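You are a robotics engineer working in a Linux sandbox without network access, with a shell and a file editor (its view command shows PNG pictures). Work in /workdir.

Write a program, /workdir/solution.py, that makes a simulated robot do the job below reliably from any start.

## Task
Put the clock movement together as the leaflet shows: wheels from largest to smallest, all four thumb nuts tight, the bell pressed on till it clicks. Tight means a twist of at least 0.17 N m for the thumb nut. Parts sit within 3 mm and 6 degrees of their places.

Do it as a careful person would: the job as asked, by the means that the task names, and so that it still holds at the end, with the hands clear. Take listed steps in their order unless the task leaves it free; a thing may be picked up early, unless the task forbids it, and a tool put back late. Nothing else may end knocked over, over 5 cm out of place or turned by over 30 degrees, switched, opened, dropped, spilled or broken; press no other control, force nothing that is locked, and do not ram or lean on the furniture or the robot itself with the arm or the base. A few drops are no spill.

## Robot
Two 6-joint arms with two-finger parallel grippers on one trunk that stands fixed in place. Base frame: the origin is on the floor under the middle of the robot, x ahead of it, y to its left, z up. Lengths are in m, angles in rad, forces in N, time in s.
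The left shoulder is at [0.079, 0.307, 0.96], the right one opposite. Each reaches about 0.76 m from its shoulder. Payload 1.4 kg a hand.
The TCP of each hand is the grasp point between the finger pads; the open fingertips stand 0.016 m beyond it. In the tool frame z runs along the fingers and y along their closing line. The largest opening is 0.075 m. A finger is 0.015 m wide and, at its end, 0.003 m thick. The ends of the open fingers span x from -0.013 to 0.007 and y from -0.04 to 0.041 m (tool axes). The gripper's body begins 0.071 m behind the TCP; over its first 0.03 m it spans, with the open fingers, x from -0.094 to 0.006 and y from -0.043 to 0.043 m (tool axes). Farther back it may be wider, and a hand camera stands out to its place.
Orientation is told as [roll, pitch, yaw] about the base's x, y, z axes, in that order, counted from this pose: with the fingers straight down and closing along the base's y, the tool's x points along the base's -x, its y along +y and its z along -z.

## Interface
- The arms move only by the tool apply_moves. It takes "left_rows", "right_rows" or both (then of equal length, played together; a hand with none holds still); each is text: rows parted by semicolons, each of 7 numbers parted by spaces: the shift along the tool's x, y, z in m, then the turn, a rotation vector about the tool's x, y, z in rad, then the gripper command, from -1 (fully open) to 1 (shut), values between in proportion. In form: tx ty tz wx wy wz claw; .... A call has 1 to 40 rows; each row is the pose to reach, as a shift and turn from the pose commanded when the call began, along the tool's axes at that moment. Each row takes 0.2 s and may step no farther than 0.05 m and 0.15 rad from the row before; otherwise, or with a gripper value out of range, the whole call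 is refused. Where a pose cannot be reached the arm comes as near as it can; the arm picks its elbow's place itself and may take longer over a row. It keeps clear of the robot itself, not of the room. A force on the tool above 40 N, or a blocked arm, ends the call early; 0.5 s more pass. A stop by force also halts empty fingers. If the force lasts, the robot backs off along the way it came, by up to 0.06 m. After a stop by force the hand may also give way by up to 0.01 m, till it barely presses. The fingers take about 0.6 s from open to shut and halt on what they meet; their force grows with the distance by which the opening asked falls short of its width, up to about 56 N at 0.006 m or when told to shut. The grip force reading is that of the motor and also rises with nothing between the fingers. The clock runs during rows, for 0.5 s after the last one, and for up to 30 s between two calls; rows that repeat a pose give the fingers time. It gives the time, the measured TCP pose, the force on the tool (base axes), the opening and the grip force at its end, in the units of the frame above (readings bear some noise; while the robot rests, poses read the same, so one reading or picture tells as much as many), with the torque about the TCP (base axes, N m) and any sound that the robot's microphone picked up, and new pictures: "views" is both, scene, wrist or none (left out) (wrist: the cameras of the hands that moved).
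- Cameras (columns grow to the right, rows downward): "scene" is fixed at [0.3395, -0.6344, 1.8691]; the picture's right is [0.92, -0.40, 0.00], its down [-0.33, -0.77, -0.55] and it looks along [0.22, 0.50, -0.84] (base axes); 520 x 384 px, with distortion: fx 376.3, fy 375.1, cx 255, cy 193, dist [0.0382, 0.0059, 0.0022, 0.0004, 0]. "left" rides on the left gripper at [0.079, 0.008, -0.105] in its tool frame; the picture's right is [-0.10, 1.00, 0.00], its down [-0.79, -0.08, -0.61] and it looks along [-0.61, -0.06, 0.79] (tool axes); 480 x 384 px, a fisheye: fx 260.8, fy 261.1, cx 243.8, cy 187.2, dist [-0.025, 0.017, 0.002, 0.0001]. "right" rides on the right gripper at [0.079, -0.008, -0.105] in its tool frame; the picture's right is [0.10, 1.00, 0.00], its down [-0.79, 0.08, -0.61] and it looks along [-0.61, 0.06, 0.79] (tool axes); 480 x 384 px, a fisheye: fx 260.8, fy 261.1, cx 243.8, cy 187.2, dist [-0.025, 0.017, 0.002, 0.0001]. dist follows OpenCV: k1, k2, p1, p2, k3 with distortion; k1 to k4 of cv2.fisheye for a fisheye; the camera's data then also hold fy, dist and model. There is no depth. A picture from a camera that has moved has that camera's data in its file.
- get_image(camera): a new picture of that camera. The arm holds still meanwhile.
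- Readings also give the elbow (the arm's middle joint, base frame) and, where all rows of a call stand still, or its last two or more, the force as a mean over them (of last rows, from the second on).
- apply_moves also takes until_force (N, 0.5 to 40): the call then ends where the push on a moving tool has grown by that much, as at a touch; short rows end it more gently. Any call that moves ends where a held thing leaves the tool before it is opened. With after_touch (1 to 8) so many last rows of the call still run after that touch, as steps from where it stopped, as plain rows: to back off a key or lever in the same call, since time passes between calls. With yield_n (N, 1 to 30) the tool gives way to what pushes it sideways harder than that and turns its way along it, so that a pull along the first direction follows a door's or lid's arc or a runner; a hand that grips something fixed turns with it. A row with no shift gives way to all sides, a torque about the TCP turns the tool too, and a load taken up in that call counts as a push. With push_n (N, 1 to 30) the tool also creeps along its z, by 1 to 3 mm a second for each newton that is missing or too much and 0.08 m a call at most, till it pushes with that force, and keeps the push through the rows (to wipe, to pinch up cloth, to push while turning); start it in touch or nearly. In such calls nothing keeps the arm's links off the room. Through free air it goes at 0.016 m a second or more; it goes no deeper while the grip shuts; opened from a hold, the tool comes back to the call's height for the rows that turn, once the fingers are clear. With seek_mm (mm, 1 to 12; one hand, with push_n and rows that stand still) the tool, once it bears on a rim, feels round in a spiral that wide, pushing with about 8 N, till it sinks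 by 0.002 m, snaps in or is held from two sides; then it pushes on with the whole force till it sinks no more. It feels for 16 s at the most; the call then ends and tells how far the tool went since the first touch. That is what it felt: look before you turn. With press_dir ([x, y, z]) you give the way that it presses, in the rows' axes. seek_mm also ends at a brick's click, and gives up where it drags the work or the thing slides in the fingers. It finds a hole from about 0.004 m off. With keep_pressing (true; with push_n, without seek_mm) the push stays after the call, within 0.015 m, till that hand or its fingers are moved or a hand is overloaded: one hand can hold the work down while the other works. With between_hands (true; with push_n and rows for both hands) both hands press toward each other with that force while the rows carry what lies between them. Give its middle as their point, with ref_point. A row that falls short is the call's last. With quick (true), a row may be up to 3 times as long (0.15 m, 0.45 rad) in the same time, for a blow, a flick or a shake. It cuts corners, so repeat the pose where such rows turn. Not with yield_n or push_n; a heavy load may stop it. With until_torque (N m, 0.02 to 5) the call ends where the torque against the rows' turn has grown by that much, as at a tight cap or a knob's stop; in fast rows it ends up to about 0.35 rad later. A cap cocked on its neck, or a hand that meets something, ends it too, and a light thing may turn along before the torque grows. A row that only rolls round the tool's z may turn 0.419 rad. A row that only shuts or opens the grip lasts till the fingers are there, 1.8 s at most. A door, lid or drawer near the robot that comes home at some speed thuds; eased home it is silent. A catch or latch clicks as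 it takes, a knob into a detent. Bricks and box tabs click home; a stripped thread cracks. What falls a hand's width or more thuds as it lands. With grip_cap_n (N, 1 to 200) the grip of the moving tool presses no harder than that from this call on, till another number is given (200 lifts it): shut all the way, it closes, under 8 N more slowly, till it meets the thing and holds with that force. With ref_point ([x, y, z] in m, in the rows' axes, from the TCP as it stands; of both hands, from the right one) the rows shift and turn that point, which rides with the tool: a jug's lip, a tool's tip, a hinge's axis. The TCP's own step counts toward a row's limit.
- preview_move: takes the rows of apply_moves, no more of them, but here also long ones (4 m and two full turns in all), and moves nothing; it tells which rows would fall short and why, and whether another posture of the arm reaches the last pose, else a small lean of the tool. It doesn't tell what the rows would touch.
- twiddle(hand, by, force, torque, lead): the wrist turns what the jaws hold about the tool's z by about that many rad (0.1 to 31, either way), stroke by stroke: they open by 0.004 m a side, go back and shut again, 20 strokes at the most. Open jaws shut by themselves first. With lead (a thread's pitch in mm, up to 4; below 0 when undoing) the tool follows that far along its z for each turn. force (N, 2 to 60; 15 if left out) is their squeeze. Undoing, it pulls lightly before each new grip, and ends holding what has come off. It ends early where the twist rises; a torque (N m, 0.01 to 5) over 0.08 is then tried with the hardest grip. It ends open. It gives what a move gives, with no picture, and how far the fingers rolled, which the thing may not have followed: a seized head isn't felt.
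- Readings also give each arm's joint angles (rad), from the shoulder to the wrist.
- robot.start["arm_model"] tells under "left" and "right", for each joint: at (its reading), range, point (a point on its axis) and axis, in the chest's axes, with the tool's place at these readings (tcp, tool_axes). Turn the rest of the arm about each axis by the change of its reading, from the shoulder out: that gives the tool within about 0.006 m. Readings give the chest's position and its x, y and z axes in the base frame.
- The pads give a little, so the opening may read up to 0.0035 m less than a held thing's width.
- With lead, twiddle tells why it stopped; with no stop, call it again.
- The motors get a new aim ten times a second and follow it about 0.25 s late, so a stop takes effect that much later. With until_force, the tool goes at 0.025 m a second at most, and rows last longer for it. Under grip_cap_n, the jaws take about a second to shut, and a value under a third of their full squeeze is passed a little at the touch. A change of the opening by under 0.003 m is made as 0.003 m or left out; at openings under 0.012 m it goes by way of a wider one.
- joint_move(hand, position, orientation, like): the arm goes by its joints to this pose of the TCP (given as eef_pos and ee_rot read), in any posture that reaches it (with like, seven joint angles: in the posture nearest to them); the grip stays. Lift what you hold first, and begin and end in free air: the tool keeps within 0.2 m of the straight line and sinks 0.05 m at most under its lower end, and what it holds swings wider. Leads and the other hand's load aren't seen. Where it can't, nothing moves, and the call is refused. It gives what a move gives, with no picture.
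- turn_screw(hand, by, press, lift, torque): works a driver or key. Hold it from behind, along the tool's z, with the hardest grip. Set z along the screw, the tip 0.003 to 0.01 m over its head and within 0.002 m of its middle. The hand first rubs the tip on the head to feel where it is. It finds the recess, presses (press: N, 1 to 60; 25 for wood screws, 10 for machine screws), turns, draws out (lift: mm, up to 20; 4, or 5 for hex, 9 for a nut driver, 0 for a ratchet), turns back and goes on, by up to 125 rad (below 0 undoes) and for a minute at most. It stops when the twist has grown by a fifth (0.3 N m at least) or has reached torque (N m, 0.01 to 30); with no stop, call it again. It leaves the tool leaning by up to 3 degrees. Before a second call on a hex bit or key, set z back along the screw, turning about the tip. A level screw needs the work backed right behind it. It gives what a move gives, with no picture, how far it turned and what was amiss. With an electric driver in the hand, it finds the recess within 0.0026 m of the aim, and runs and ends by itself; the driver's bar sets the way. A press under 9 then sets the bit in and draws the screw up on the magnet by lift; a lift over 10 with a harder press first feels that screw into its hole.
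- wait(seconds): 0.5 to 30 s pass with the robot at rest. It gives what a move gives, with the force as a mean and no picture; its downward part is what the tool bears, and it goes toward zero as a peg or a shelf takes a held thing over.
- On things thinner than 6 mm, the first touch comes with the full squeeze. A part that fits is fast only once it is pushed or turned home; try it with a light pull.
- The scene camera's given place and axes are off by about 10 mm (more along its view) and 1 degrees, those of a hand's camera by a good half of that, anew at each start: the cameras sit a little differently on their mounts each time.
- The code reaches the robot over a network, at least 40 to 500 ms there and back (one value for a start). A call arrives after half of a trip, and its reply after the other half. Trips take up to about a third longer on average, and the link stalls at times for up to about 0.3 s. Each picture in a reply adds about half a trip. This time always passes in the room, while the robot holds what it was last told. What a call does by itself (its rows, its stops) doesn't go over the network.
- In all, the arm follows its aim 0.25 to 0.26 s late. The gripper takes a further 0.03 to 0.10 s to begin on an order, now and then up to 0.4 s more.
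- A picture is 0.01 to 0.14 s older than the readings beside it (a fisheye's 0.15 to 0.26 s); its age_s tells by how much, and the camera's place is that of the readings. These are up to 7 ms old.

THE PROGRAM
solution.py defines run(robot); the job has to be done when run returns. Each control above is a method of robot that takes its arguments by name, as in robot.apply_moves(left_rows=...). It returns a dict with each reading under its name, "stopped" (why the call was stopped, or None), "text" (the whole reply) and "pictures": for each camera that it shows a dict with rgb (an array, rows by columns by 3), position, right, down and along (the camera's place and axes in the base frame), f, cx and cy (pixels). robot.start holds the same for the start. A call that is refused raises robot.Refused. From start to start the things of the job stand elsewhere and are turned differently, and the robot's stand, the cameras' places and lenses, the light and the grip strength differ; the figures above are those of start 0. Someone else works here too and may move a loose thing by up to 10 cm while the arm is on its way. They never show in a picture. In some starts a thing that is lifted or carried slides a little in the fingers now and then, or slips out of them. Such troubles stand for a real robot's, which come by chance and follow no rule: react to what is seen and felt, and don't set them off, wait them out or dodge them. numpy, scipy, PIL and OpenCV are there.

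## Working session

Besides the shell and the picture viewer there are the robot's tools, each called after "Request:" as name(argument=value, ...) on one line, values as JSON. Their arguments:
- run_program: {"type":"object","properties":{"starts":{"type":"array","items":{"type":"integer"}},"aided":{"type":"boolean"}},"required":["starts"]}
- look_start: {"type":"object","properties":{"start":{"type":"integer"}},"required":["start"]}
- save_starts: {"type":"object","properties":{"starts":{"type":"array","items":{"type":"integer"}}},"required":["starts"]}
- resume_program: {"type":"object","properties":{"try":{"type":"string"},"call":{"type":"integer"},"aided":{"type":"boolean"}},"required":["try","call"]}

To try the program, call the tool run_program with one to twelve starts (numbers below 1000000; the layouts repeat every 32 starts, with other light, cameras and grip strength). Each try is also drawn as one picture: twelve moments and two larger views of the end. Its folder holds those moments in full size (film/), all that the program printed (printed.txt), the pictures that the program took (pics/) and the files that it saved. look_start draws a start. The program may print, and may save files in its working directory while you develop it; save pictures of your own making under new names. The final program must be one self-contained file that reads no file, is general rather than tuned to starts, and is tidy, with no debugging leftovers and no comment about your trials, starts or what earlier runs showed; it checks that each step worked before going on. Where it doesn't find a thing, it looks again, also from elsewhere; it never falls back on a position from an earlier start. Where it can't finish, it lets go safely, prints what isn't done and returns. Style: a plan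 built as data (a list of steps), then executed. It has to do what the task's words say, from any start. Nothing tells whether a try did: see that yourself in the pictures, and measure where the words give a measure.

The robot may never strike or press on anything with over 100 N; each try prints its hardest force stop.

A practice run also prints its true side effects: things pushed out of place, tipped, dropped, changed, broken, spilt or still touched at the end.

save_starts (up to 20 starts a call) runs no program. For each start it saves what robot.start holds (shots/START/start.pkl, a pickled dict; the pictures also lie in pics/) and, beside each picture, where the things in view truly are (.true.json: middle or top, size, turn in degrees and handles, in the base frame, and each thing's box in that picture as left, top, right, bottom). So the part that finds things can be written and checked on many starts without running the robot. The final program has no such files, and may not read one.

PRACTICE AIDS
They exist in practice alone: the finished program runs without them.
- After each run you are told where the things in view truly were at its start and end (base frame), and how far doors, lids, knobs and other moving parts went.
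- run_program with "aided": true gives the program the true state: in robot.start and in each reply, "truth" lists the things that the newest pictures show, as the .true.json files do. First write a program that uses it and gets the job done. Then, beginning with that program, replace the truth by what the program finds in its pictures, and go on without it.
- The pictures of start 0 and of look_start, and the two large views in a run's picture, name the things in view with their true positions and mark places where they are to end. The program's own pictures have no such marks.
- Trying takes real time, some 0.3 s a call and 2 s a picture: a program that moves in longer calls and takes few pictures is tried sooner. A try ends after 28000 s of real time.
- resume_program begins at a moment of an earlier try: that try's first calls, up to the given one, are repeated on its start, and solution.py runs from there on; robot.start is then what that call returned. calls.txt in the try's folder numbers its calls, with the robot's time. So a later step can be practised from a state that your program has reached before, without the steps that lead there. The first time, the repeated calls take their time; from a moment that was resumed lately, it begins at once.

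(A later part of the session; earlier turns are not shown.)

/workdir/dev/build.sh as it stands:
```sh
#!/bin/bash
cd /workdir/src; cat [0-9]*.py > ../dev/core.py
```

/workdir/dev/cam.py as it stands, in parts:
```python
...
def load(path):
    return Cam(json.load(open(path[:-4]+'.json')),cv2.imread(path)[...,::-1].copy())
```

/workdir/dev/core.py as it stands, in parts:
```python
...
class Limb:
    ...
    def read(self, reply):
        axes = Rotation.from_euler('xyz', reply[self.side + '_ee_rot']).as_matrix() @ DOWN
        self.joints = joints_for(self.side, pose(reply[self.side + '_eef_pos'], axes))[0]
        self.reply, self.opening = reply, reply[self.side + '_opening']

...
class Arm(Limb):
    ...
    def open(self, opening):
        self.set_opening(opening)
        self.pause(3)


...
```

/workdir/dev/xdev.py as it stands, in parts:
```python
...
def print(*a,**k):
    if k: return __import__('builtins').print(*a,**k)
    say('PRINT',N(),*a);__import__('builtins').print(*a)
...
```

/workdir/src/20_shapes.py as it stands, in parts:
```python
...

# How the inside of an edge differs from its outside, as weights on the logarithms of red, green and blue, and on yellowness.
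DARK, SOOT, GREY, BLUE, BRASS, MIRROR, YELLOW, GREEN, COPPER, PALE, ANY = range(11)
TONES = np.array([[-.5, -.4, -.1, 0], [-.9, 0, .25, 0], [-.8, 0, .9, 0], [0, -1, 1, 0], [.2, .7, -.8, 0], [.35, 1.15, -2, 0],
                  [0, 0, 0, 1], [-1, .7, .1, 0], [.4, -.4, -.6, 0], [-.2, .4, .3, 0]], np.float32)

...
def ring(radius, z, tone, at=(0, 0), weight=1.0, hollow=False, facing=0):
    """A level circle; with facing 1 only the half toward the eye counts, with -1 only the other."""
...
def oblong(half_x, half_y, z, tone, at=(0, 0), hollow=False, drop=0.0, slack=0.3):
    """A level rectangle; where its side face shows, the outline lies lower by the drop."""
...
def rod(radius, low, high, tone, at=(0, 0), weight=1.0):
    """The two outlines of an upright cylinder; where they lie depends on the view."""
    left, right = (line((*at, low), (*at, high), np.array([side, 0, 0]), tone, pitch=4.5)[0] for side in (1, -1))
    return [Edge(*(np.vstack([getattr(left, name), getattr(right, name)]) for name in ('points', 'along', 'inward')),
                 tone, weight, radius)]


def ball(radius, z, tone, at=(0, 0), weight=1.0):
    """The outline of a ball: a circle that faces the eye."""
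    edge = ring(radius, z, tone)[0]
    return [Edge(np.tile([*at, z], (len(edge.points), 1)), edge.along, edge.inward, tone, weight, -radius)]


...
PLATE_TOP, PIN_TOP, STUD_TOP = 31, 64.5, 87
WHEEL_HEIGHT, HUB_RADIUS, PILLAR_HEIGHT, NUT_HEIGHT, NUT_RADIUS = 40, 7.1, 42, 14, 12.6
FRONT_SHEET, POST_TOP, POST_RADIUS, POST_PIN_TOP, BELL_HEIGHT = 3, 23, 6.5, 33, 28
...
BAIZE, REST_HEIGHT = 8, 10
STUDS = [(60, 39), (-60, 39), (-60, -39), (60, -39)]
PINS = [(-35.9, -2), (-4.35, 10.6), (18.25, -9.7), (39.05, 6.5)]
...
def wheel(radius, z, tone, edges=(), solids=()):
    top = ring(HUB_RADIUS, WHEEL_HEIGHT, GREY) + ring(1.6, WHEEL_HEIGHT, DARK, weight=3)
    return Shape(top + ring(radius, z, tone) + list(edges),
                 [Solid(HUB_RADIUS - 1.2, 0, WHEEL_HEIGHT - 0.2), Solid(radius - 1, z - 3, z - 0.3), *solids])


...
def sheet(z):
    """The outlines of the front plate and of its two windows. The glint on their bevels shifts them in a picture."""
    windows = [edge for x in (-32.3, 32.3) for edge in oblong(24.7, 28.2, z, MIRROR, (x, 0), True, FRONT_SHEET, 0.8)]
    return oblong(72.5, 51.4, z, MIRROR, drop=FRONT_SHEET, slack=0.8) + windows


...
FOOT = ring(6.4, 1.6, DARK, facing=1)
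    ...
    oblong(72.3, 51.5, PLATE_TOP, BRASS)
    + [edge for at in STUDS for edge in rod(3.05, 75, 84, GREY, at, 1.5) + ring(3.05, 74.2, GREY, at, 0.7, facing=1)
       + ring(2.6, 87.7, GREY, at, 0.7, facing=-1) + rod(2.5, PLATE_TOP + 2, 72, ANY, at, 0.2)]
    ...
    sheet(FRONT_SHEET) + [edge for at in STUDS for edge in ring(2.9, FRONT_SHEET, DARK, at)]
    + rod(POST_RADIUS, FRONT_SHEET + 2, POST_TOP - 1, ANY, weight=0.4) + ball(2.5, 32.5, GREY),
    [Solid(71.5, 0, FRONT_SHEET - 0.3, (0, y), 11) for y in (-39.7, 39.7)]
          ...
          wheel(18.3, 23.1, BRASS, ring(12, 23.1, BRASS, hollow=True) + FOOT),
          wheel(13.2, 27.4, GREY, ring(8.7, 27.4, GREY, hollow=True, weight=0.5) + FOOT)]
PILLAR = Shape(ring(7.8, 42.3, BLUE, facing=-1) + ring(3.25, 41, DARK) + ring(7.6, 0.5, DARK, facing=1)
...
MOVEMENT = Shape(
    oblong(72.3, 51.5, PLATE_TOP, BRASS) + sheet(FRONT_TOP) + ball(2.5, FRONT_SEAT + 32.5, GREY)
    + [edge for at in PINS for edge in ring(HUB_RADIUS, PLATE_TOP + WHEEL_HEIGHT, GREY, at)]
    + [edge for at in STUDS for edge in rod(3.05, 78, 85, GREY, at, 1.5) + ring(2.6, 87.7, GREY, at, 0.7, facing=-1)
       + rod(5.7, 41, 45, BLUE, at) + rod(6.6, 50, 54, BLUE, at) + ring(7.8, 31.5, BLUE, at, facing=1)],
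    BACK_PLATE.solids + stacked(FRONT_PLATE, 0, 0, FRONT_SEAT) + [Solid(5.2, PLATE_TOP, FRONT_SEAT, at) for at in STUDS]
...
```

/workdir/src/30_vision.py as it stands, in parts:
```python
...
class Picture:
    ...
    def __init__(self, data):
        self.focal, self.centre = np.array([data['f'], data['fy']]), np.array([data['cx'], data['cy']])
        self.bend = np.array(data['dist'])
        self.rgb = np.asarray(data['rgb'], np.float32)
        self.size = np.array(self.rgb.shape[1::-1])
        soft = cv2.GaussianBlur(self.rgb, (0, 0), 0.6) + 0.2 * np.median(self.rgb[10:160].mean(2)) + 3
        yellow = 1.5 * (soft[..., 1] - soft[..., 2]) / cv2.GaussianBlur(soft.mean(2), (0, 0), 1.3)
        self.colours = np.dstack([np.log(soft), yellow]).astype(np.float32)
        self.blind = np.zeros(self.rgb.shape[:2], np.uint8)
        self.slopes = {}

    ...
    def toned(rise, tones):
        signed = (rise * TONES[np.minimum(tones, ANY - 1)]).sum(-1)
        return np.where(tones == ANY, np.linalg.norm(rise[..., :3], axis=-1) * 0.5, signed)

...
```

```bash
cd /workdir; cp -r src src_019; python - <<'E'
import re
def sub(f,a,b,n=1):
    s=open(f).read(); assert s.count(a)>=1,(f,a); s=s.replace(a,b); open(f,'w').write(s)
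f='src/20_shapes.py'
sub(f,"""# How the inside of an edge differs from its outside, as weights on the logarithms of red, green and blue, and on yellowness.
DARK, SOOT, GREY, BLUE, BRASS, MIRROR, YELLOW, GREEN, COPPER, PALE, ANY = range(11)
TONES = np.array([[-.5, -.4, -.1, 0], [-.9, 0, .25, 0], [-.8, 0, .9, 0], [0, -1, 1, 0], [.2, .7, -.8, 0], [.35, 1.15, -2, 0],
                  [0, 0, 0, 1], [-1, .7, .1, 0], [.4, -.4, -.6, 0], [-.2, .4, .3, 0]], np.float32)""",
"""# How the inside of an edge differs from its outside, as weights on the logarithms of red, green and blue.
DARK, SOOT, GREY, BLUE, BRASS, MIRROR, GREEN, COPPER, PALE, ANY = range(10)
TONES = np.array([[-.5, -.4, -.1], [-.9, 0, .25], [-.8, 0, .9], [0, -1, 1], [.2, .7, -.8], [.35, 1.15, -2],
                  [-1, .7, .1], [.4, -.4, -.6], [-.2, .4, .3]], np.float32)""")
sub(f,"STUDS = [(60, 39), (-60, 39), (-60, -39), (60, -39)]","STUDS = [(60, 39.4), (-60, 39.4), (-60, -39.4), (60, -39.4)]")
sub(f,"""    windows = [edge for x in (-32.3, 32.3) for edge in oblong(24.7, 28.2, z, MIRROR, (x, 0), True, FRONT_SHEET, 0.8)]
    return oblong(72.5, 51.4, z, MIRROR, drop=FRONT_SHEET, slack=0.8) + windows""",
"""    windows = [edge for x in (-32.3, 32.3) for edge in oblong(24.7, 28.2, z - 0.5, MIRROR, (x, 0), True, 2.2, 0.8)]
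    return oblong(72.5, 51.4, z - 0.5, MIRROR, drop=2.2, slack=0.8) + windows""")
sub(f,"ball(2.5, 32.5, GREY)","ball(2.5, 31.9, GREY)")
sub(f,"FRONT_SEAT + 32.5","FRONT_SEAT + 31.9")
sub(f,"87.7","87.3")
sub(f,"rod(3.05,","rod(3.2,")
sub(f,"ring(HUB_RADIUS, PLATE_TOP + WHEEL_HEIGHT, GREY, at)","ring(HUB_RADIUS, PLATE_TOP + WHEEL_HEIGHT - 0.3, GREY, at)")
sub(f,"ring(7.8, 31.5, BLUE, at, facing=1)","ring(7.6, 31.5, BLUE, at, facing=1)")
sub(f,"wheel(13.2, 27.4, GREY, ring(8.7, 27.4, GREY, hollow=True, weight=0.5) + FOOT)]",
"wheel(13.2, 27.4, ANY, ring(13.2, 27.4, GREY, weight=0.3) + ring(8.7, 27.4, ANY, hollow=True, weight=0.5) + FOOT)]")
f='src/30_vision.py'
sub(f,"""        yellow = 1.5 * (soft[..., 1] - soft[..., 2]) / cv2.GaussianBlur(soft.mean(2), (0, 0), 1.3)
        self.colours = np.dstack([np.log(soft), yellow]).astype(np.float32)""","""        self.colours = np.log(soft).astype(np.float32)""")
sub(f,"np.linalg.norm(rise[..., :3], axis=-1)","np.linalg.norm(rise, axis=-1)")
E
grep -n YELLOW src/*; cat dev/par.sh; cat dev/s13.py | head -40; cat dev/rl.py | head -50; cat dev/rp.py; ls runs
```

```text
#!/bin/bash
# par.sh script args... : splits args over two processes
export OMP_NUM_THREADS=1 OPENBLAS_NUM_THREADS=1; s=$1; shift; a=();b=();i=0
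for x in "$@"; do if ((i++%2)); then b+=($x); else a+=($x); fi; done
python $s "${a[@]}" > ../tmp/a.txt 2>&1 & python $s "${b[@]}" > ../tmp/b.txt 2>&1; wait; cat ../tmp/a.txt ../tmp/b.txt
import pickle,sys,time,glob
from core import *
from lay import layout
np.set_printoptions(precision=1,suppress=True,linewidth=200)
NM={'back plate':'clock back plate','front plate':'clock front plate','bell':'copper bell','pillar':'blued pillar','board':'green baize board'}
def replay(run,upto=99):
    L=pickle.load(open(f'../runs/{run}/log.pkl','rb'));W=Finder();st=L[0][2];limbs={h:Limb(W.belief,h,st) for h in SHOULDER};looks=[];ok=''
    for n,k,o in L[1:upto]:
        if n=='get_image' and len(ok)<2: ok+=str(limbs[k['camera']].fit_mount(o['pictures'][k['camera']]))[0]
        elif n=='apply_moves' and o.get('pictures'):
            A=limbs[list(o['pictures'])[0]];A.read(o);looks.append(Look(A,W.things))
    return W,looks,ok
def truth(k):
    T=layout(k%32);P=[t for t in T if t['name']=='blued pillar'];c=np.mean([p['centre'] for p in P],0);tp=upright(c[0],c[1],BENCH,P[0]['yaw']*DEG)@pose((.001,.0376,0))
    return [t for t in T if t['name']!='green baize board']+[dict(name='green baize board',centre=tp[:3,3],yaw=P[0]['yaw'],foot_top_z=[BENCH])]
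def err(th,T):
    C=[t for t in T if t['name']==NM.get(th.name,th.name)]
    if not th.known: return 'MISSING'
    if not C: return '?%.2f,%.2f'%tuple(th.place[:2])
    t=min(C,key=lambda t:np.linalg.norm(th.place[:2]-t['centre'][:2]));d=np.linalg.norm(th.place[:2]-t['centre'][:2])/MM
    return ('%.0f'%d if d<25 else 'WRONG%.2f,%.2f'%tuple(th.place[:2]))+('' if th.shape.round else '/%.0f°/z%.0f'%(wrapped(yaw_of(th.pose)/DEG-t['yaw'],360 if th.name=='back plate' else 180),(th.place[2]-t['foot_top_z'][0])/MM))
ev=Finder.evidence;EV={}
def evidence(s,th,looks,most=3):
    e=ev(s,th,looks,most);EV.setdefault(th,[]).append((e,th.place.copy()));return e
Finder.evidence=evidence
if __name__=='__main__':
  for run in sys.argv[1:]:
    t0=time.time();k=int(run.split('start')[1]);W,looks,s=replay(run,22);T=truth(k);EV.clear()
    W.find_chest(looks[:2]);W.take_stock(looks[:14])
    for th in [W.chest,W.tray,W.front,W.plate,W.rest,W.bell]+W.nuts:
        E=EV.get(th,[(0,th.place)]);same=[e for e,p in E if np.linalg.norm(p-th.place)<.02];other=[e for e,p in E if min([np.linalg.norm(p[:2]-t['centre'][:2]) for t in T if t['name']==NM.get(th.name,th.name)]+[np.linalg.norm(p-th.place)])>.03]
        s+=' %s %s [%.0f|%.0f]'%(th.name[:5].replace('thumb','n'),err(th,T) if th is not W.chest else '%.3f'%th.place[0],100*max(same+[-1]),100*max(other+[-1]))
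    print(k,s,'pegs',' '.join(err(t,T) for t in W.wheels+W.pillars),'t%.0f'%(time.time()-t0),flush=True)
"""helpers to replay looks of a full run"""
import pickle,json,cv2,numpy as np
from core import *
from viz import draw
from mont import mont
np.set_printoptions(precision=1,suppress=True,linewidth=200)
NM={'back plate':'clock back plate','front plate':'clock front plate','bell':'copper bell','pillar':'blued pillar','board':'green baize board'}
SH={'chest':CHEST,'board':TRAY,'plate rest':REST,'back plate':BACK_PLATE,'front plate':FRONT_PLATE,'spring barrel':WHEELS[0],'large wheel':WHEELS[1],'middle wheel':WHEELS[2],'small wheel':WHEELS[3],'pillar':PILLAR,'thumb nut':NUT,'bell':BELL}
class R:
    def __init__(s,name):
        s.d='/workdir/runs/'+name;s.log=pickle.load(open(s.d+'/log.pkl','rb'));L,s.states=pickle.load(open(s.d+'/looks.pkl','rb'));s.looks={l['n']:l for l in L}
        import os;fs=sorted((f for f in os.listdir(s.d+'/pics') if f.endswith('.png') and 'scene' not in f and not f.startswith('000')),key=lambda f:(int(f.split('_')[0]),f))
        want=[(i,side) for i,c in enumerate(s.log) if i for side in sorted(c[2].get('pictures') or []) if side!='scene'];s.files=dict(zip(want,fs));assert all(k[1] in v for k,v in s.files.items()),'order'
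    def truth(s,n): return s.log[n][2].get('truth',[])
    def data(s,n,side):
        d=dict(s.log[n][2]['pictures'][side]);d['rgb']=cv2.imread(f'{s.d}/pics/{s.files[n,side]}')[...,::-1];return d
    def pic(s,n):
        l=s.looks[n];P=Picture(s.data(n,l['side']));tc=inverse(l['mount'])
        for side in (1,-1):
            for part in FINGER_PARTS: P.cover(carried(tc,(part*MM+[0,l['opening']/2,0])*[1,side,1]))
        P.blind[295:]=1;return P
    def shape(s,n,k):
        l=s.looks[n];nm=l['things'][k][0];return MOVEMENT if nm=='back plate' and l['closed'] else SH[nm]
    def screens(s,n,k):
        l=s.looks[n];C=l['camera'];p=l['things'][k][1][:3,3];far=np.linalg.norm(p-C[:3,3])
        return [(s.shape(n,j),inverse(C)@t[1]) for j,t in enumerate(l['things']) if j!=k and t[2] and np.linalg.norm(t[1][:3,3]-C[:3,3])<far+.1 and np.linalg.norm(t[1][:3,3]-p)<.25]
    def fit(s,n,k,sig=(1,1,1,1),P=None,shape=None):
        l=s.looks[n];P=P or s.pic(n);sh=shape or s.shape(n,k);sg=spread(*sig[:3],.01 if sh.round else sig[3])
        return P.fit(sh,inverse(l['camera'])@l['things'][k][1],np.diag(sg**2),s.screens(n,k))
"""replay the looks of a step through the present filter; compare held thing with the truth"""
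from rl import *
import core,sys
class Fake:
    Refused=Exception
    def __init__(s,r):
        s.start=dict(r.log[0][2]);s.start['pictures']={k:dict(v) for k,v in s.start['pictures'].items()}
def setup(r,st):
    job=Assembler(Fake(r));allt=list(job.things);job.belief.restore(st['belief'])
    for t,(b,f) in zip(allt,st['things']): t.bearer=None if b is None else getattr(job,b) if isinstance(b,str) else allt[b];t.found=f
    for a,d in zip(job.arms,st['arms']): a.__dict__.update(d)
    if st['closed']: job.plate.shape=core.MOVEMENT;job.things[:]=[t for t in job.things if t not in (job.front,*job.wheels,*job.pillars)]
    return job
def feed(r,job,n):
    l=r.looks[n];arm=getattr(job,l['side']);m=n
    while 'time' not in r.log[m][2] or l['side']+'_eef_pos' not in r.log[m][2]: m-=1
    o=dict(r.log[m][2]);o['pictures']={l['side']:r.data(n,l['side'])};arm.read(o);return arm
def rel(r,n,job,th):
    T=r.truth(n);P=[t for t in T if t['name']=='clock back plate'];L=[t for t in T if t['name']==NM.get(th.name,th.name)]
    if not P or not L: return None
    t=min(L,key=lambda t:np.linalg.norm(th.place+UP*.01-t['centre']));P=P[0]
    h={'thumb nut':.007,'pillar':.021,'bell':.014}.get(th.name,.02);mid=carried(th.pose,UP*h)
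    PP=job.plate.pose;true=spin(-UP*P['yaw']*DEG)@(np.array(t['centre'])-[*P['centre'][:2],BENCH])
    return mid-carried(PP,true),t['tilt']
def episodes(r,steps):
    ends=[s['n'] for k,s in r.states[1:]]+[10**6]
    for (k,st),end in zip(r.states,ends):
        if k in steps: yield k,st,[n for n in r.looks if st['n']<n<=end]
def replay(r,k,st,ns,most=4):
    job=setup(r,st);out=[];held=0
    first=[n for n in ns if r.looks[n]['held'] is not None][0];th=job.things[r.looks[first]['held']]
    for n in ns:
        arm=feed(r,job,n)
        if r.looks[n]['held'] is None:
            if held: break
            job.look(arm,th,th.doubt(3,.2,.1,1.5))
        else:
            if not held: job.take_over(arm,th);arm.held=th
            held+=1
            lk=job.look(arm,anew=True) if held<3 else job.look(arm,job.plate,job.plate.doubt(3,.2,.1,1.5))
            e=rel(r,n,job,th)
            if held>3 and e is not None and lk.saw(job.plate):
                u=unit(th.place-arm.camera[:3,3]);v=unit(np.cross(UP,u));out.append([e[0]@u/MM,e[0]@v/MM,e[0]@np.cross(u,v)/MM,e[1]-math.acos(min(1,th.pose[2,2]))/DEG,lk.fits[th].score*100,math.acos(-u[2])/DEG])
                if len(out)>=most: break
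    return np.mean(out,0) if out else None
def report(names,steps=(12,13,14,15)):
    A=[]
    for nm in names:
        r=R(nm)
        for k,st,ns in episodes(r,steps):
            e=replay(r,k,st,ns)
            if e is not None: A.append(e)
    A=np.array(A);print('range',A[:,0],'rms',np.sqrt((A[:,:3]**2).mean(0)));return A
if __name__=='__main__':
    print(report(sys.argv[1:]))
003_start5
004_start0
005_start0
006_start0
006_start1
007_start1
007_start11
007_start13
007_start8
008_start1
008_start13
008_start31
009_start1
010_start12
010_start25
011_start12
011_start23
011_start24
011_start8
012_start24
013_start24
014_start24
015_start24
016_start20
016_start28
016_start30
017_start0
017_start10
017_start12
017_start15
017_start19
017_start2
017_start20
017_start26
017_start29
017_start3
017_start6
017_start7
018_start32
018_start34
018_start35
018_start42
018_start51
018_start52
019_start65
019_start84
019_start87
```

```bash
cd /workdir; grep -v "^    look" runs/019_start84/log.txt | cut -c1-190 | sed -n 1,400p | grep -v "stroke\|centre" | tail -130
```

```text
  MOUNTED 341 [-0.5 -0.1  0.6] true [-60. -40.  31.] tilt 0 yaw -138.0 est [-60.5 -39.1  31.6]
STEP 9 341 t878 real1234 put pillar 3 on its stud
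  PICK 341 pillar left t14 take-15 give-45 c2.1 [468.8 193.8 767.4]
  picked 348 open 14.3 pinch [-1.7  0.2 10.6] true [ -25. -201.   40.] tilt 2 yaw -97.0 est [ -23.6 -200.3   40.9]
   aim 351 [ 0.1 -0.3  0. ]
   SINK 355 -5.1 F [ 0.6 -1.2  0.9]
  over 356 [-0.1  1.1 51.2] seat [60. 39. 31.] true [61. 40. 82.] tilt 1 yaw -128.0 est [59.9 40.1 82.2]
  lowered 360 [-1.2  2.   1.8] F [ 0.1 -0.2  0.1] open 14.3 true [60. 40. 32.] tilt 2 yaw -127.0 est [58.8 41.  32.8]
  MOUNTED 363 [-0.2  0.8  1.6] true [60. 40. 31.] tilt 0 yaw -126.0 est [59.8 39.8 32.6]
STEP 10 363 t934 real1318 put pillar 4 on its stud
  PICK 363 pillar left t8 take-7 give-39 c1.2 [477.6 249.2 767. ]
  picked 370 open 14.3 pinch [-0.6 -0.3 13. ] true [ -41. -254.   39.] tilt 2 yaw -98.0 est [ -40.1 -252.4   39.3]
   aim 375 [ 0.3 -0.3  0. ]
   SINK 380 -8.5 F [-1.3  0.5  0.6]
  over 381 [-0.7  0.6 47.9] seat [ 60. -39.  31.] true [ 60. -40.  80.] tilt 1 yaw -130.0 est [ 59.3 -38.4  78.9]
  lowered 384 [-1.4  1.2  0.4] F [-0.4  0.4  0.3] open 14.3 true [ 60. -40.  32.] tilt 1 yaw -130.0 est [ 58.6 -37.8  31.4]
  MOUNTED 387 [-0.4  0.1  0.9] true [ 60. -40.  31.] tilt 0 yaw -130.0 est [ 59.6 -38.9  31.9]
STEP 11 387 t992 real1395 put the front plate on
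  PICK 387 front plate right t11 take-39 give65 c3.7 [ 489.1 -214.8  772.1]
  picked 398 open 14.0 pinch [-2.5 -0.  10.8] true [ 13. 213.  25.] tilt 4 yaw -95.0 est [ 14.4 210.7  30.2]
   aim 409 [1.5 0.1 0.2]
   SINK 414 -4.0 F [-3.8 -2.6  0.5]
   aim 427 [0.4 1.5 0.2]
   SINK 432 -7.2 F [-3.5 -2.7 -2.4]
  over 433 [-1.  -1.5  8.1] seat [ 0.  0. 73.] true [ 0.  0. 81.] tilt 1 yaw 10.0 est [-1.  -1.5 81.1]
  lowered 435 [-1.  -1.4 -0.7] F [2.5 3.1 1.1] open 14.0 true [ 0.  0. 73.] tilt 0 yaw 9.0 est [-1.  -1.4 72.3]
  MOUNTED 438 [-1.7 -0.4  0.5] true [-0. -1. 73.] tilt 0 yaw 9.0 est [-1.7 -0.4 73.5]
STEP 12 438 t1125 real1558 screw thumb nut 1 tight
  PICK 438 thumb nut right t29 take19 give29 c6.1 [ 647.7 -211.4  759.9]
  picked 448 open 21.9 pinch [-3.8  0.1 10.4] true [-154.  231.   24.] tilt 3 yaw 92.0 est [-147.4  227.5   23.6]
   aim 451 [-0.1  0.4  0. ]
   SINK 457 -0.7 F [-4.2 -3.2  1.7]
   aim 462 [-0.3  0.2  0. ]
   SINK 468 -1.2 F [-4.1 -1.8  0.9]
   aim 474 [-0.3  0.   0. ]
   SINK 481 -5.2 F [-1.2 -1.3  2.5]
  over 482 [-3.7 -1.9  1.3] seat [-60.  39.  82.] true [-68.  35.  81.] tilt 5 yaw 103.0 est [-63.7  37.1  83.3]
  lowered 487 [-6.8 -3.3  1.4] F [1.4 1.7 5. ] open 21.9 true [-71.  35.  81.] tilt 4 yaw 103.0 est [-66.8  35.7  83.4]
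PRINT 492 Trouble with "screw thumb nut 1 tight": the thumb nut is not where it was
  LOOKFOR 496 thumb nut
  stock 499 cc[724 -97] bb[510 215] prr[ 492 -213] bpl[465  -6] tnn[ 530 -335] tnn[ 456 -421] tnn[ 621 -419] bb[ 670 -153]
  stock 499 cc[724 -97] bb[510 214] prr[ 492 -213] bpl[465  -6] tnn[ 529 -335] tnn[ 455 -421] tnn[ 621 -419] tnn[611 -46] bb[ 670 -154]
  PICK 499 thumb nut right t32 take25 give29 c7.0 [611.4 -45.7 760. ]
  picked 507 open 23.5 pinch [-0.5 -0.2 11.2] true [-135.   62.   20.] tilt 2 yaw 79.0 est [-132.3   61.9   20.4]
   aim 517 [-0.1 -0.   0. ]
   SINK 522 -2.3 F [0.8 0.2 2.4]
   aim 532 [0.1 0.1 0. ]
   SINK 537 -2.1 F [-1.3 -0.9  2.9]
   aim 542 [ 0.  -0.1  0. ]
   SINK 549 -2.8 F [-0.7 -1.1  4. ]
   aim 560 [0.1 0.4 0. ]
   SINK 566 -6.6 F [-1.4 -1.4  0.9]
  over 567 [ 1.7  1.7 -0.9] seat [-60.  39.  82.] true [-60.  40.  82.] tilt 0 yaw 100.0 est [-58.3  40.7  81.1]
  lowered 569 [ 2.1  1.7 -0.9] F [-3.7 -1.9 -0.9] open 21.9 true [-60.  40.  82.] tilt 0 yaw 99.0 est [-57.9  40.7  81.1]
  MOUNTED 572 [ 0.1  0.8 -2.1] true [-60.  40.  82.] tilt 0 yaw 99.0 est [-59.9  39.8  79.9]
  RUN 572 right t29 take89 give-31 c9.7
  !! 684 apply_moves stopped in row 12 (right hand): the torque grew by the amount asked; the commanded pose is now the measured one None
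  ran 687 6.12 turns idle [12.  6. 11.  1. 13.  9. 13.  3. 10. 12. 11.  0.  5. 12.  0.  7. 10.  4.] true [-59.  41.  76.] tilt 0 yaw 162.0 est [-61.   35.7  72.5]
  TIGHT 719 idle 0.10 true [-59.  41.  76.] tilt 0 yaw 79.0 est [-61.   37.1  73. ] ([0.472, 0.006, 0.803], -171.0)
STEP 13 720 t1901 real2826 screw thumb nut 2 tight
  PICK 720 thumb nut right t26 take-12 give36 c4.9 [ 621.3 -419.2  759.9]
  picked 727 open 21.9 pinch [-0.3 -0.  11.9] true [-97. 427.  24.] tilt 4 yaw -166.0 est [-103.9  423.2   24.8]
   aim 735 [0.6 0.  0. ]
   SINK 741 -1.1 F [-0.9 -1.5  3.1]
   aim 754 [2.5 0.9 0. ]
   SINK 759 -1.4 F [-3.3 -3.3  2.8]
   aim 762 [-0.1 -0.4  0. ]
   SINK 768 -0.6 F [2.3 1.3 5.8]
   aim 781 [-0.5 -0.8  0. ]
   SINK 783 -5.2 F [0.9 0.2 0.6]
  over 784 [2.3 0.8 0.5] seat [-60. -39.  82.] true [-60. -39.  82.] tilt 0 yaw -120.0 est [-57.7 -38.2  82.5]
  lowered 786 [2.3 0.7 0.5] F [4.1 2.6 3.6] open 21.9 true [-60. -39.  82.] tilt 0 yaw -120.0 est [-57.7 -38.3  82.5]
  MOUNTED 789 [ 0.3 -0.2 -0.6] true [-60. -39.  82.] tilt 0 yaw -120.0 est [-59.7 -39.2  81.4]
  RUN 789 left t26 take30 give-90 c8.9
  !! 900 apply_moves stopped in row 3 (left hand): the torque grew by the amount asked; the commanded pose is now the measured one None
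  ran 903 6.00 turns idle [ 9.  9.  8. -1. 12.  8. 10.  4.  4.  8.  9.  8.  9.  8.  5. 11. 11. -1.] true [-60. -40.  76.] tilt 0 yaw -118.0 est [-62.5 -40.8  74.3]
  TIGHT 927 idle 0.08 true [-60. -40.  76.] tilt 0 yaw -140.0 est [-61.4 -40.4  74.5] ([0.472, 0.006, 0.803], -171.0)
STEP 14 928 t2496 real3825 screw thumb nut 3 tight
  PICK 928 thumb nut right t8 take-4 give35 c1.2 [ 530.2 -336.7  759.1]
  picked 937 open 22.1 pinch [-1.4  0.  10.5] true [-17. 336.  28.] tilt 2 yaw 63.0 est [-15.2 335.4  29.7]
   aim 942 [ 0.3 -0.5  0. ]
   SINK 947 -6.2 F [-2.7 -1.7  1.5]
  over 948 [-1.5  0.4  0.3] seat [60. 39. 82.] true [60. 40. 82.] tilt 0 yaw 104.0 est [58.5 39.4 82.3]
  lowered 950 [-1.7  0.4  0.2] F [1.  1.9 1.9] open 22.1 true [60. 40. 82.] tilt 0 yaw 104.0 est [58.3 39.4 82.2]
  MOUNTED 953 [-0.2  0.8 -0.5] true [60. 40. 82.] tilt 0 yaw 104.0 est [59.8 39.8 81.5]
  RUN 953 right t8 take105 give-35 c5.5
  !! 1038 apply_moves stopped in row 20 (right hand): the torque grew by the amount asked; the commanded pose is now the measured one None
  ran 1041 6.12 turns idle [ 3.  2. -1.  6.  8. -0.  5.  4.  6.  3.  7.  3.  6.  6. 11.] true [60. 40. 76.] tilt 0 yaw -146.0 est [60.  40.  75.7]
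  TIGHT 1062 idle 0.05 true [60. 40. 76.] tilt 0 yaw 86.0 est [60.  40.2 75.6] ([0.472, 0.006, 0.803], -171.0)
STEP 15 1063 t2936 real4591 screw thumb nut 4 tight
  PICK 1063 thumb nut right t8 take-17 give44 c1.2 [ 455.6 -422.6  759.7]
  picked 1071 open 22.4 pinch [-2.5  0.1  9.9] true [ 70. 407.  29.] tilt 2 yaw -83.0 est [ 67.1 409.2  30.6]
   aim 1084 [-0.3  0.9  0. ]
   SINK 1089 -2.2 F [-0.4 -0.2  2.8]
   aim 1094 [-0.4 -0.1  0. ]
   SINK 1101 -3.1 F [2.3 2.9 4.8]
   aim 1114 [-0.4  0.2  0. ]
   SINK 1117 -6.2 F [ 0.9 -0.5  0. ]
  over 1118 [-2.  -1.7  0.4] seat [ 60. -39.  82.] true [ 60. -40.  84.] tilt 3 yaw -22.0 est [ 58.  -40.7  82.4]
  lowered 1120 [-2.4 -1.5 -2.9] F [4.2 3.4 0.9] open 22.1 true [ 60. -40.  82.] tilt 0 yaw -22.0 est [ 57.6 -40.5  79.1]
  MOUNTED 1123 [ 0.  -0.5  0.3] true [ 60. -40.  82.] tilt 0 yaw -22.0 est [ 60.  -39.5  82.3]
  RUN 1123 left t8 take31 give-109 c5.5
  !! 1207 apply_moves stopped in row 23 (left hand): the torque grew by the amount asked; the commanded pose is now the measured one None
  ran 1210 6.16 turns idle [3. 7. 3. 6. 4. 7. 4. 4. 1. 9. 2. 4. 5. 1. 4.] true [ 59. -41.  76.] tilt 0 yaw 95.0 est [ 59.1 -40.3  76. ]
  TIGHT 1230 idle 0.04 true [ 59. -41.  76.] tilt 0 yaw -39.0 est [ 59.1 -40.3  75.4] ([0.471, 0.006, 0.803], -171.0)
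STEP 16 1231 t3428 real5428 press the bell on
  PICK 1231 bell right t41 take13 give22 c2.8 [ 671.2 -154.7  758.3]
  picked 1239 open 13.2 pinch [-1.5 -0.2 13. ] true [-178.  177.   14.] tilt 3 yaw -98.0 est [-175.2  176.3   14.4]
  SETDOWN 1239 [ 488.3 -124.1  760. ]
   SINK 1249 -2.3 F [-3.1 -1.5  4. ]
  PICK 1252 bell right t14 take22 give36 c2.1 [ 492.1 -121.7  760. ]
  picked 1259 open 13.5 pinch [-1.5  0.3 13.2] true [ -9. 121.  28.] tilt 2 yaw -89.0 est [ -9.  119.5  27.9]
   aim 1262 [0.3 0.3 0. ]
   SINK 1265 -5.2 F [-3.  -2.9 -0.9]
  over 1266 [0.2 0.1 5.2] seat [ 0.  0. 85.] true [ 0.  0. 91.] tilt 1 yaw -75.0 est [ 0.2  0.1 90.2]
  lowered 1268 [-0.4 -0.1  0. ] F [3.  2.  3.6] open 13.2 true [-1.  0. 86.] tilt 0 yaw -75.0 est [-0.4 -0.1 85. ]
  MOUNTED 1271 [-0.2 -0.4  0.5] true [-1.  0. 86.] tilt 0 yaw -75.0 est [-0.2 -0.4 85.5]
   press 1278 4 [-0.9  0.6  0.1] [462.9  -6.  866.2]
   press 1279 6 [1.4 1.8 5.7] [462.7  -6.1 864.9]
   press 1280 8 [1.8 2.2 7.5] [462.5  -6.4 863.9]
   press 1281 10 [-1.3 -0.7  5.9] [462.1  -6.2 863.4]
   press 1282 12 [-0.4 -0.5  8.6] [461.7  -5.7 862.9]
   press 1283 14 [ 2.3  1.6 12.1] [461.8  -5.5 862.5]
   press 1284 16 [-0.1  0.3 13.2] [461.5  -5.5 861.8]
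   press 1285 18 [ 1.2  1.1 15.9] [461.6  -5.7 861.2]
   press 1286 20 [-0.4 -0.5 16. ] [461.7  -6.3 860.4]
   press 1287 22 [ 0.6  1.1 19.5] [461.7  -6.2 859.8]
  !! 1288 apply_moves None snap
STEP 17 1291 t3579 real5636 take the hands clear
PRINT 1292 The clock movement is put together.
```

```bash
cd /workdir/dev; ./build.sh; python - <<'E'
import pickle
L=pickle.load(open('../runs/019_start84/log.pkl','rb'))
t=0
for i in list(range(572,600))+list(range(953,975)):
    n,k,o=L[i];rows=[v for a,v in k.items() if a.endswith('_rows')]
    print(i,n,len(rows[0].split(';')) if rows else '',k.get('views'),k.get('until_torque',''),'%.1f'%(o.get('time',0)-L[i-1][2].get('time',0)),end=' | ')
E
echo; sed -n '/RUN 572/,/ran 687/p' ../runs/019_start84/log.txt | grep -v "^    look" | cut -c1-150 | head -24
```

```text
572 apply_moves 7 wrist  2.3 | 573 apply_moves 14 wrist  4.3 | 574 apply_moves 12 wrist  3.7 | 575 apply_moves 10 wrist  3.5 | 576 apply_moves 5 none  2.6 | 577 apply_moves 20 none 0.15 6.9 | 578 apply_moves 3 none  1.8 | 579 apply_moves 20 none  4.9 | 580 apply_moves 10 wrist  2.9 | 581 apply_moves 10 wrist  3.4 | 582 apply_moves 5 none  2.5 | 583 apply_moves 20 none 0.15 6.7 | 584 apply_moves 3 none  1.6 | 585 apply_moves 20 none  4.9 | 586 apply_moves 10 wrist  2.9 | 587 apply_moves 5 none  2.7 | 588 apply_moves 20 none 0.15 7.0 | 589 apply_moves 3 none  1.7 | 590 apply_moves 20 none  4.8 | 591 apply_moves 10 wrist  3.0 | 592 apply_moves 5 none  2.5 | 593 apply_moves 20 none 0.15 6.9 | 594 apply_moves 3 none  1.7 | 595 apply_moves 20 none  5.2 | 596 apply_moves 10 wrist  2.9 | 597 apply_moves 5 none  2.7 | 598 apply_moves 20 none 0.15 6.1 | 599 apply_moves 3 none  1.7 | 953 apply_moves 7 wrist  2.3 | 954 apply_moves 15 wrist  4.8 | 955 apply_moves 12 wrist  3.8 |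 956 apply_moves 10 wrist  3.4 | 957 apply_moves 5 none  2.6 | 958 apply_moves 23 none 0.15 6.3 | 959 apply_moves 3 none  1.7 | 960 apply_moves 23 none  5.5 | 961 apply_moves 10 wrist  2.9 | 962 apply_moves 5 none  2.6 | 963 apply_moves 23 none 0.15 5.5 | 964 apply_moves 3 none  1.5 | 965 apply_moves 23 none  5.5 | 966 apply_moves 10 wrist  2.9 | 967 apply_moves 5 none  2.7 | 968 apply_moves 23 none 0.15 5.5 | 969 apply_moves 3 none  1.7 | 970 apply_moves 23 none  5.5 | 971 apply_moves 10 wrist  2.9 | 972 apply_moves 10 wrist  3.4 | 973 apply_moves 5 none  2.6 | 974 apply_moves 23 none 0.15 5.5 | 
  RUN 572 right t29 take89 give-31 c9.7
   centre 575 [ 1.   1.  -0.6]
   stroke 577 120 twists [] open [22.1] true [-60.  40.  82.] tilt 0 yaw 99.0 est [-60.3  39.6  79.6]
   centre 581 [-0.3 -0.1 -1.4]
   stroke 583 118 twists [12.] open [22.1] true [-60.  40.  81.] tilt 0 yaw -8.0 est [-61.7  40.   79.2]
   centre 586 [-1.2  0.4  1.6]
   stroke 588 119 twists [6.] open [23.8] true [-60.  40.  81.] tilt 0 yaw -138.0 est [-61.6  39.8  78.8]
   centre 591 [-0.3  0.2 -0.2]
   stroke 593 119 twists [11.] open [21.9] true [-60.  40.  81.] tilt 0 yaw 102.0 est [-61.5  39.6  78.6]
   centre 596 [ 0.3 -0.9 -0. ]
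   stroke 598 119 twists [1.] open [23.5] true [-60.  40.  80.] tilt 0 yaw -5.0 est [-61.4  39.4  78.1]
   centre 601 [ 0.5 -0.2  0.5]
   stroke 603 119 twists [13.] open [21.9] true [-60.  40.  80.] tilt 0 yaw -126.0 est [-61.3  39.3  77.8]
   centre 606 [-0.4  0.1 -0.5]
   stroke 608 119 twists [9.] open [23.5] true [-60.  40.  80.] tilt 0 yaw 130.0 est [-61.3  39.   77.2]
   centre 611 [-0.6  1.3  1.7]
   stroke 613 119 twists [13.] open [22.1] true [-60.  40.  79.] tilt 0 yaw 9.0 est [-61.3  38.8  76.9]
   centre 619 [ 2.4 -0.   1.4]
   stroke 621 119 twists [3.] open [23.2] true [-60.  40.  79.] tilt 0 yaw -98.0 est [-61.1  38.4  76.7]
   centre 625 [-0.2 -0.6 -1.4]
   stroke 627 119 twists [10.] open [24.0] true [-60.  40.  79.] tilt 0 yaw 138.0 est [-61.1  38.1  76.3]
   centre 633 [-1.4  0.2  1.1]
   stroke 635 119 twists [12.] open [21.9] true [-60.  40.  78.] tilt 0 yaw 21.0 est [-61.1  37.5  75.7]
   centre 639 [-0.9 -0.8  0.4]
```

```bash
cd /workdir/dev; cat mock2.py | head -60; grep -v "^    look" ../runs/019_start87/log.txt | cut -c1-170 | tail -30
```

```text
from mock import *
def dry(k):
    W=world(k,Assembler);plan=make_plan(W);F=plan[1].details[0];out=[]
    for price in (6,2,2):
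        st=[W.stud_stance(s) for s in range(4)];W.plan_slide(F,[price+.2*s.cost for s in st]);c,path=W.debug
        if not path: break
        out.append('drag%d%s%.0f'%(len(path),st[path[0][0]].arm.side[0],st[path[0][0]].tilt/DEG));W.plate.put(None,final(W,path),spread(1,1,1,1))
    W.far_ones_first(*plan[2].details);S=lambda s:'%s%.0f'%(s.arm.side[0].upper(),s.tilt/DEG) if s.arm else 'NONE'
    for f in F:
        th=f.thing;goal=W.plate.pose@f.seat;direct=lambda:cheapest(W.stance(a,th,th.pose,goal,f.top) for a in W.arms);s=direct();t=''
        if s.cost>2*RELAY_COST:
            c,there,stop=W.relay(th,goal,f.top)
            if c<s.cost: th.put(None,stop,spread(1,1,1,1));t=S(there)+'>';s=direct()
        t+=S(s)+('!' if s.cost>tilt_cost(s.tilt)+5 else '');th.put(W.plate,f.seat,spread(1,1,1,1))
        if th is W.front: W.plate.shape=MOVEMENT;W.things[:]=[x for x in W.things if x not in (W.front,*W.wheels,*W.pillars)];t='| '+t+' |'
        if th.shape is NUT:
            try: s=W.turning_stance(th);t+='(%s/%.0f)'%(S(s),(s.take-s.give)/DEG)
            except Trouble: t+='(NONE)'
            th.put(W.plate,shifted(f.seat,-UP*.006),spread(1,1,1,1))
        out.append(t)
    return ' '.join(out)
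for k in map(int,sys.argv[1:]):
    t0=time.time();print(k,dry(k),'t%.0f'%(time.time()-t0),flush=True)
   SINK 138 -6.0 F [-0.4  1.1 -1. ]
  over 139 [-1.4  0.7 28.2] seat [18.2 -9.7 31. ] true [ 19. -11.  58.] tilt 0 yaw -44.0 est [16.8 -9.  59.2]
  lowered 143 [-0.5  1.4  0.7] F [-0.7  1.1  3.6] open 12.0 true [ 19. -10.  31.] tilt 1 yaw -44.0 est [17.8 -8.3 31.7]
  MOUNTED 146 [0.1 1.1 2.2] true [ 19. -10.  31.] tilt 0 yaw -44.0 est [18.4 -8.6 33.2]
STEP 6 146 t333 real472 put the small wheel on its pin
  PICK 146 small wheel left t8 take-21 give-46 c3.7 [452.3 150.1 767.5]
PRINT 149 Trouble with "put the small wheel on its pin": the small wheel is not where it was
  LOOKFOR 153 small wheel
  stock 156 cc[633 -72] bb[411 253] prr[ 385 -200] bpl[382   1] fpp[ 514 -245] tnn[ 332 -315] tnn[ 421 -401] tnn[ 347 -415] tnn[ 511 -398] bb[544 -64]
  PICK 156 small wheel left t8 take-21 give-46 c3.4 [452.1 148.7 767.9]
PRINT 159 Trouble with "put the small wheel on its pin": the small wheel is not where it was
  LOOKFOR 163 small wheel
  stock 166 cc[633 -72] bb[411 253] prr[ 385 -200] bpl[382   1] fpp[ 514 -245] tnn[ 332 -315] tnn[ 421 -401] tnn[ 347 -415] tnn[ 511 -398] bb[544 -64]
  PICK 166 small wheel left t8 take-21 give-46 c3.3 [452.1 148.5 768. ]
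PRINT 169 Trouble with "put the small wheel on its pin": the small wheel is not where it was
  LOOKFOR 173 small wheel
  stock 176 cc[633 -72] bb[411 253] prr[ 385 -200] bpl[382   1] fpp[ 514 -245] tnn[ 332 -315] tnn[ 420 -401] tnn[ 347 -415] tnn[ 511 -398] bb[544 -64]
  PICK 176 small wheel left t8 take-21 give-46 c3.4 [452.1 148.4 768. ]
PRINT 179 Trouble with "put the small wheel on its pin": the small wheel is not where it was
  LOOKFOR 183 small wheel
  stock 186 cc[633 -72] bb[411 253] prr[ 385 -200] bpl[382   1] fpp[ 514 -245] tnn[ 332 -315] tnn[ 420 -401] tnn[ 347 -415] tnn[ 511 -398] bb[544 -64]
  PICK 186 small wheel left t8 take-21 give-46 c3.4 [452.1 148.3 768.1]
PRINT 189 Trouble with "put the small wheel on its pin": the small wheel is not where it was
  LOOKFOR 193 small wheel
  stock 196 cc[633 -72] bb[411 253] prr[ 385 -200] bpl[382   1] fpp[ 514 -245] tnn[ 332 -314] tnn[ 420 -401] tnn[ 347 -415] tnn[ 511 -398] bb[544 -64]
  PICK 196 small wheel left t8 take-21 give-46 c3.4 [452.1 148.2 768.1]
PRINT 199 Trouble with "put the small wheel on its pin": the small wheel is not where it was
STEP 17 199 t427 real564 take the hands clear
PRINT 204 Not done: put the small wheel on its pin; put pillar 1 on its stud; put pillar 2 on its stud; put pillar 3 on its stud; put pillar 4 on its stud; put the front 
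END 204 t435 real570
```

```bash
cd /workdir/runs; for d in 016* 017* 018* 019*; do echo $d $(tail -1 $d/log.txt 2>/dev/null | cut -c1-60) $(stat -c %y $d/printed.txt | cut -c12-19) $(ls $d/pics | wc -l); done; df -h /workdir | tail -1; du -sh 019*
```

```text
016_start20 [([0.54, 0.026, 0.803], -146.0, 0, [0.76, 0.847])] 19:38:29 36
016_start28 [([0.519, -0.024, 0.803], 146.0, 0, [0.76, 0.847])] 19:38:30 36
016_start30 [([0.498, 0.018, 0.803], 120.0, 0, [0.76, 0.847])] 19:38:30 36
017_start0 20:05:09 28
017_start10 20:04:34 28
017_start12 20:05:07 28
017_start15 20:05:32 28
017_start19 20:04:35 28
017_start2 20:05:30 28
017_start20 20:05:29 28
017_start26 20:05:32 28
017_start29 20:05:10 28
017_start3 20:04:35 28
017_start6 20:04:35 28
017_start7 20:05:10 28
018_start32 chest [ 0.7 -0.2 0.8] 20:22:13 38
018_start34 chest [ 0.7 -0.2 0.8] 20:22:14 38
018_start35 chest [0.7 0. 0.8] 20:22:27 38
018_start42 chest [ 0.8 -0.1 0.8] 20:22:14 38
018_start51 chest [ 0.7 -0.2 0.8] 20:22:13 38
018_start52 chest [ 0.7 -0.1 0.8] 20:22:28 38
019_start65 END 1001 t2611 real4446 22:11:35 740
019_start84 END 1292 t3585 real5640 22:31:30 1018
019_start87 END 204 t435 real570 21:06:58 212
/dev/vda        252G  5.6G   76G   7% /
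118M	019_start65
161M	019_start84
35M	019_start87
```

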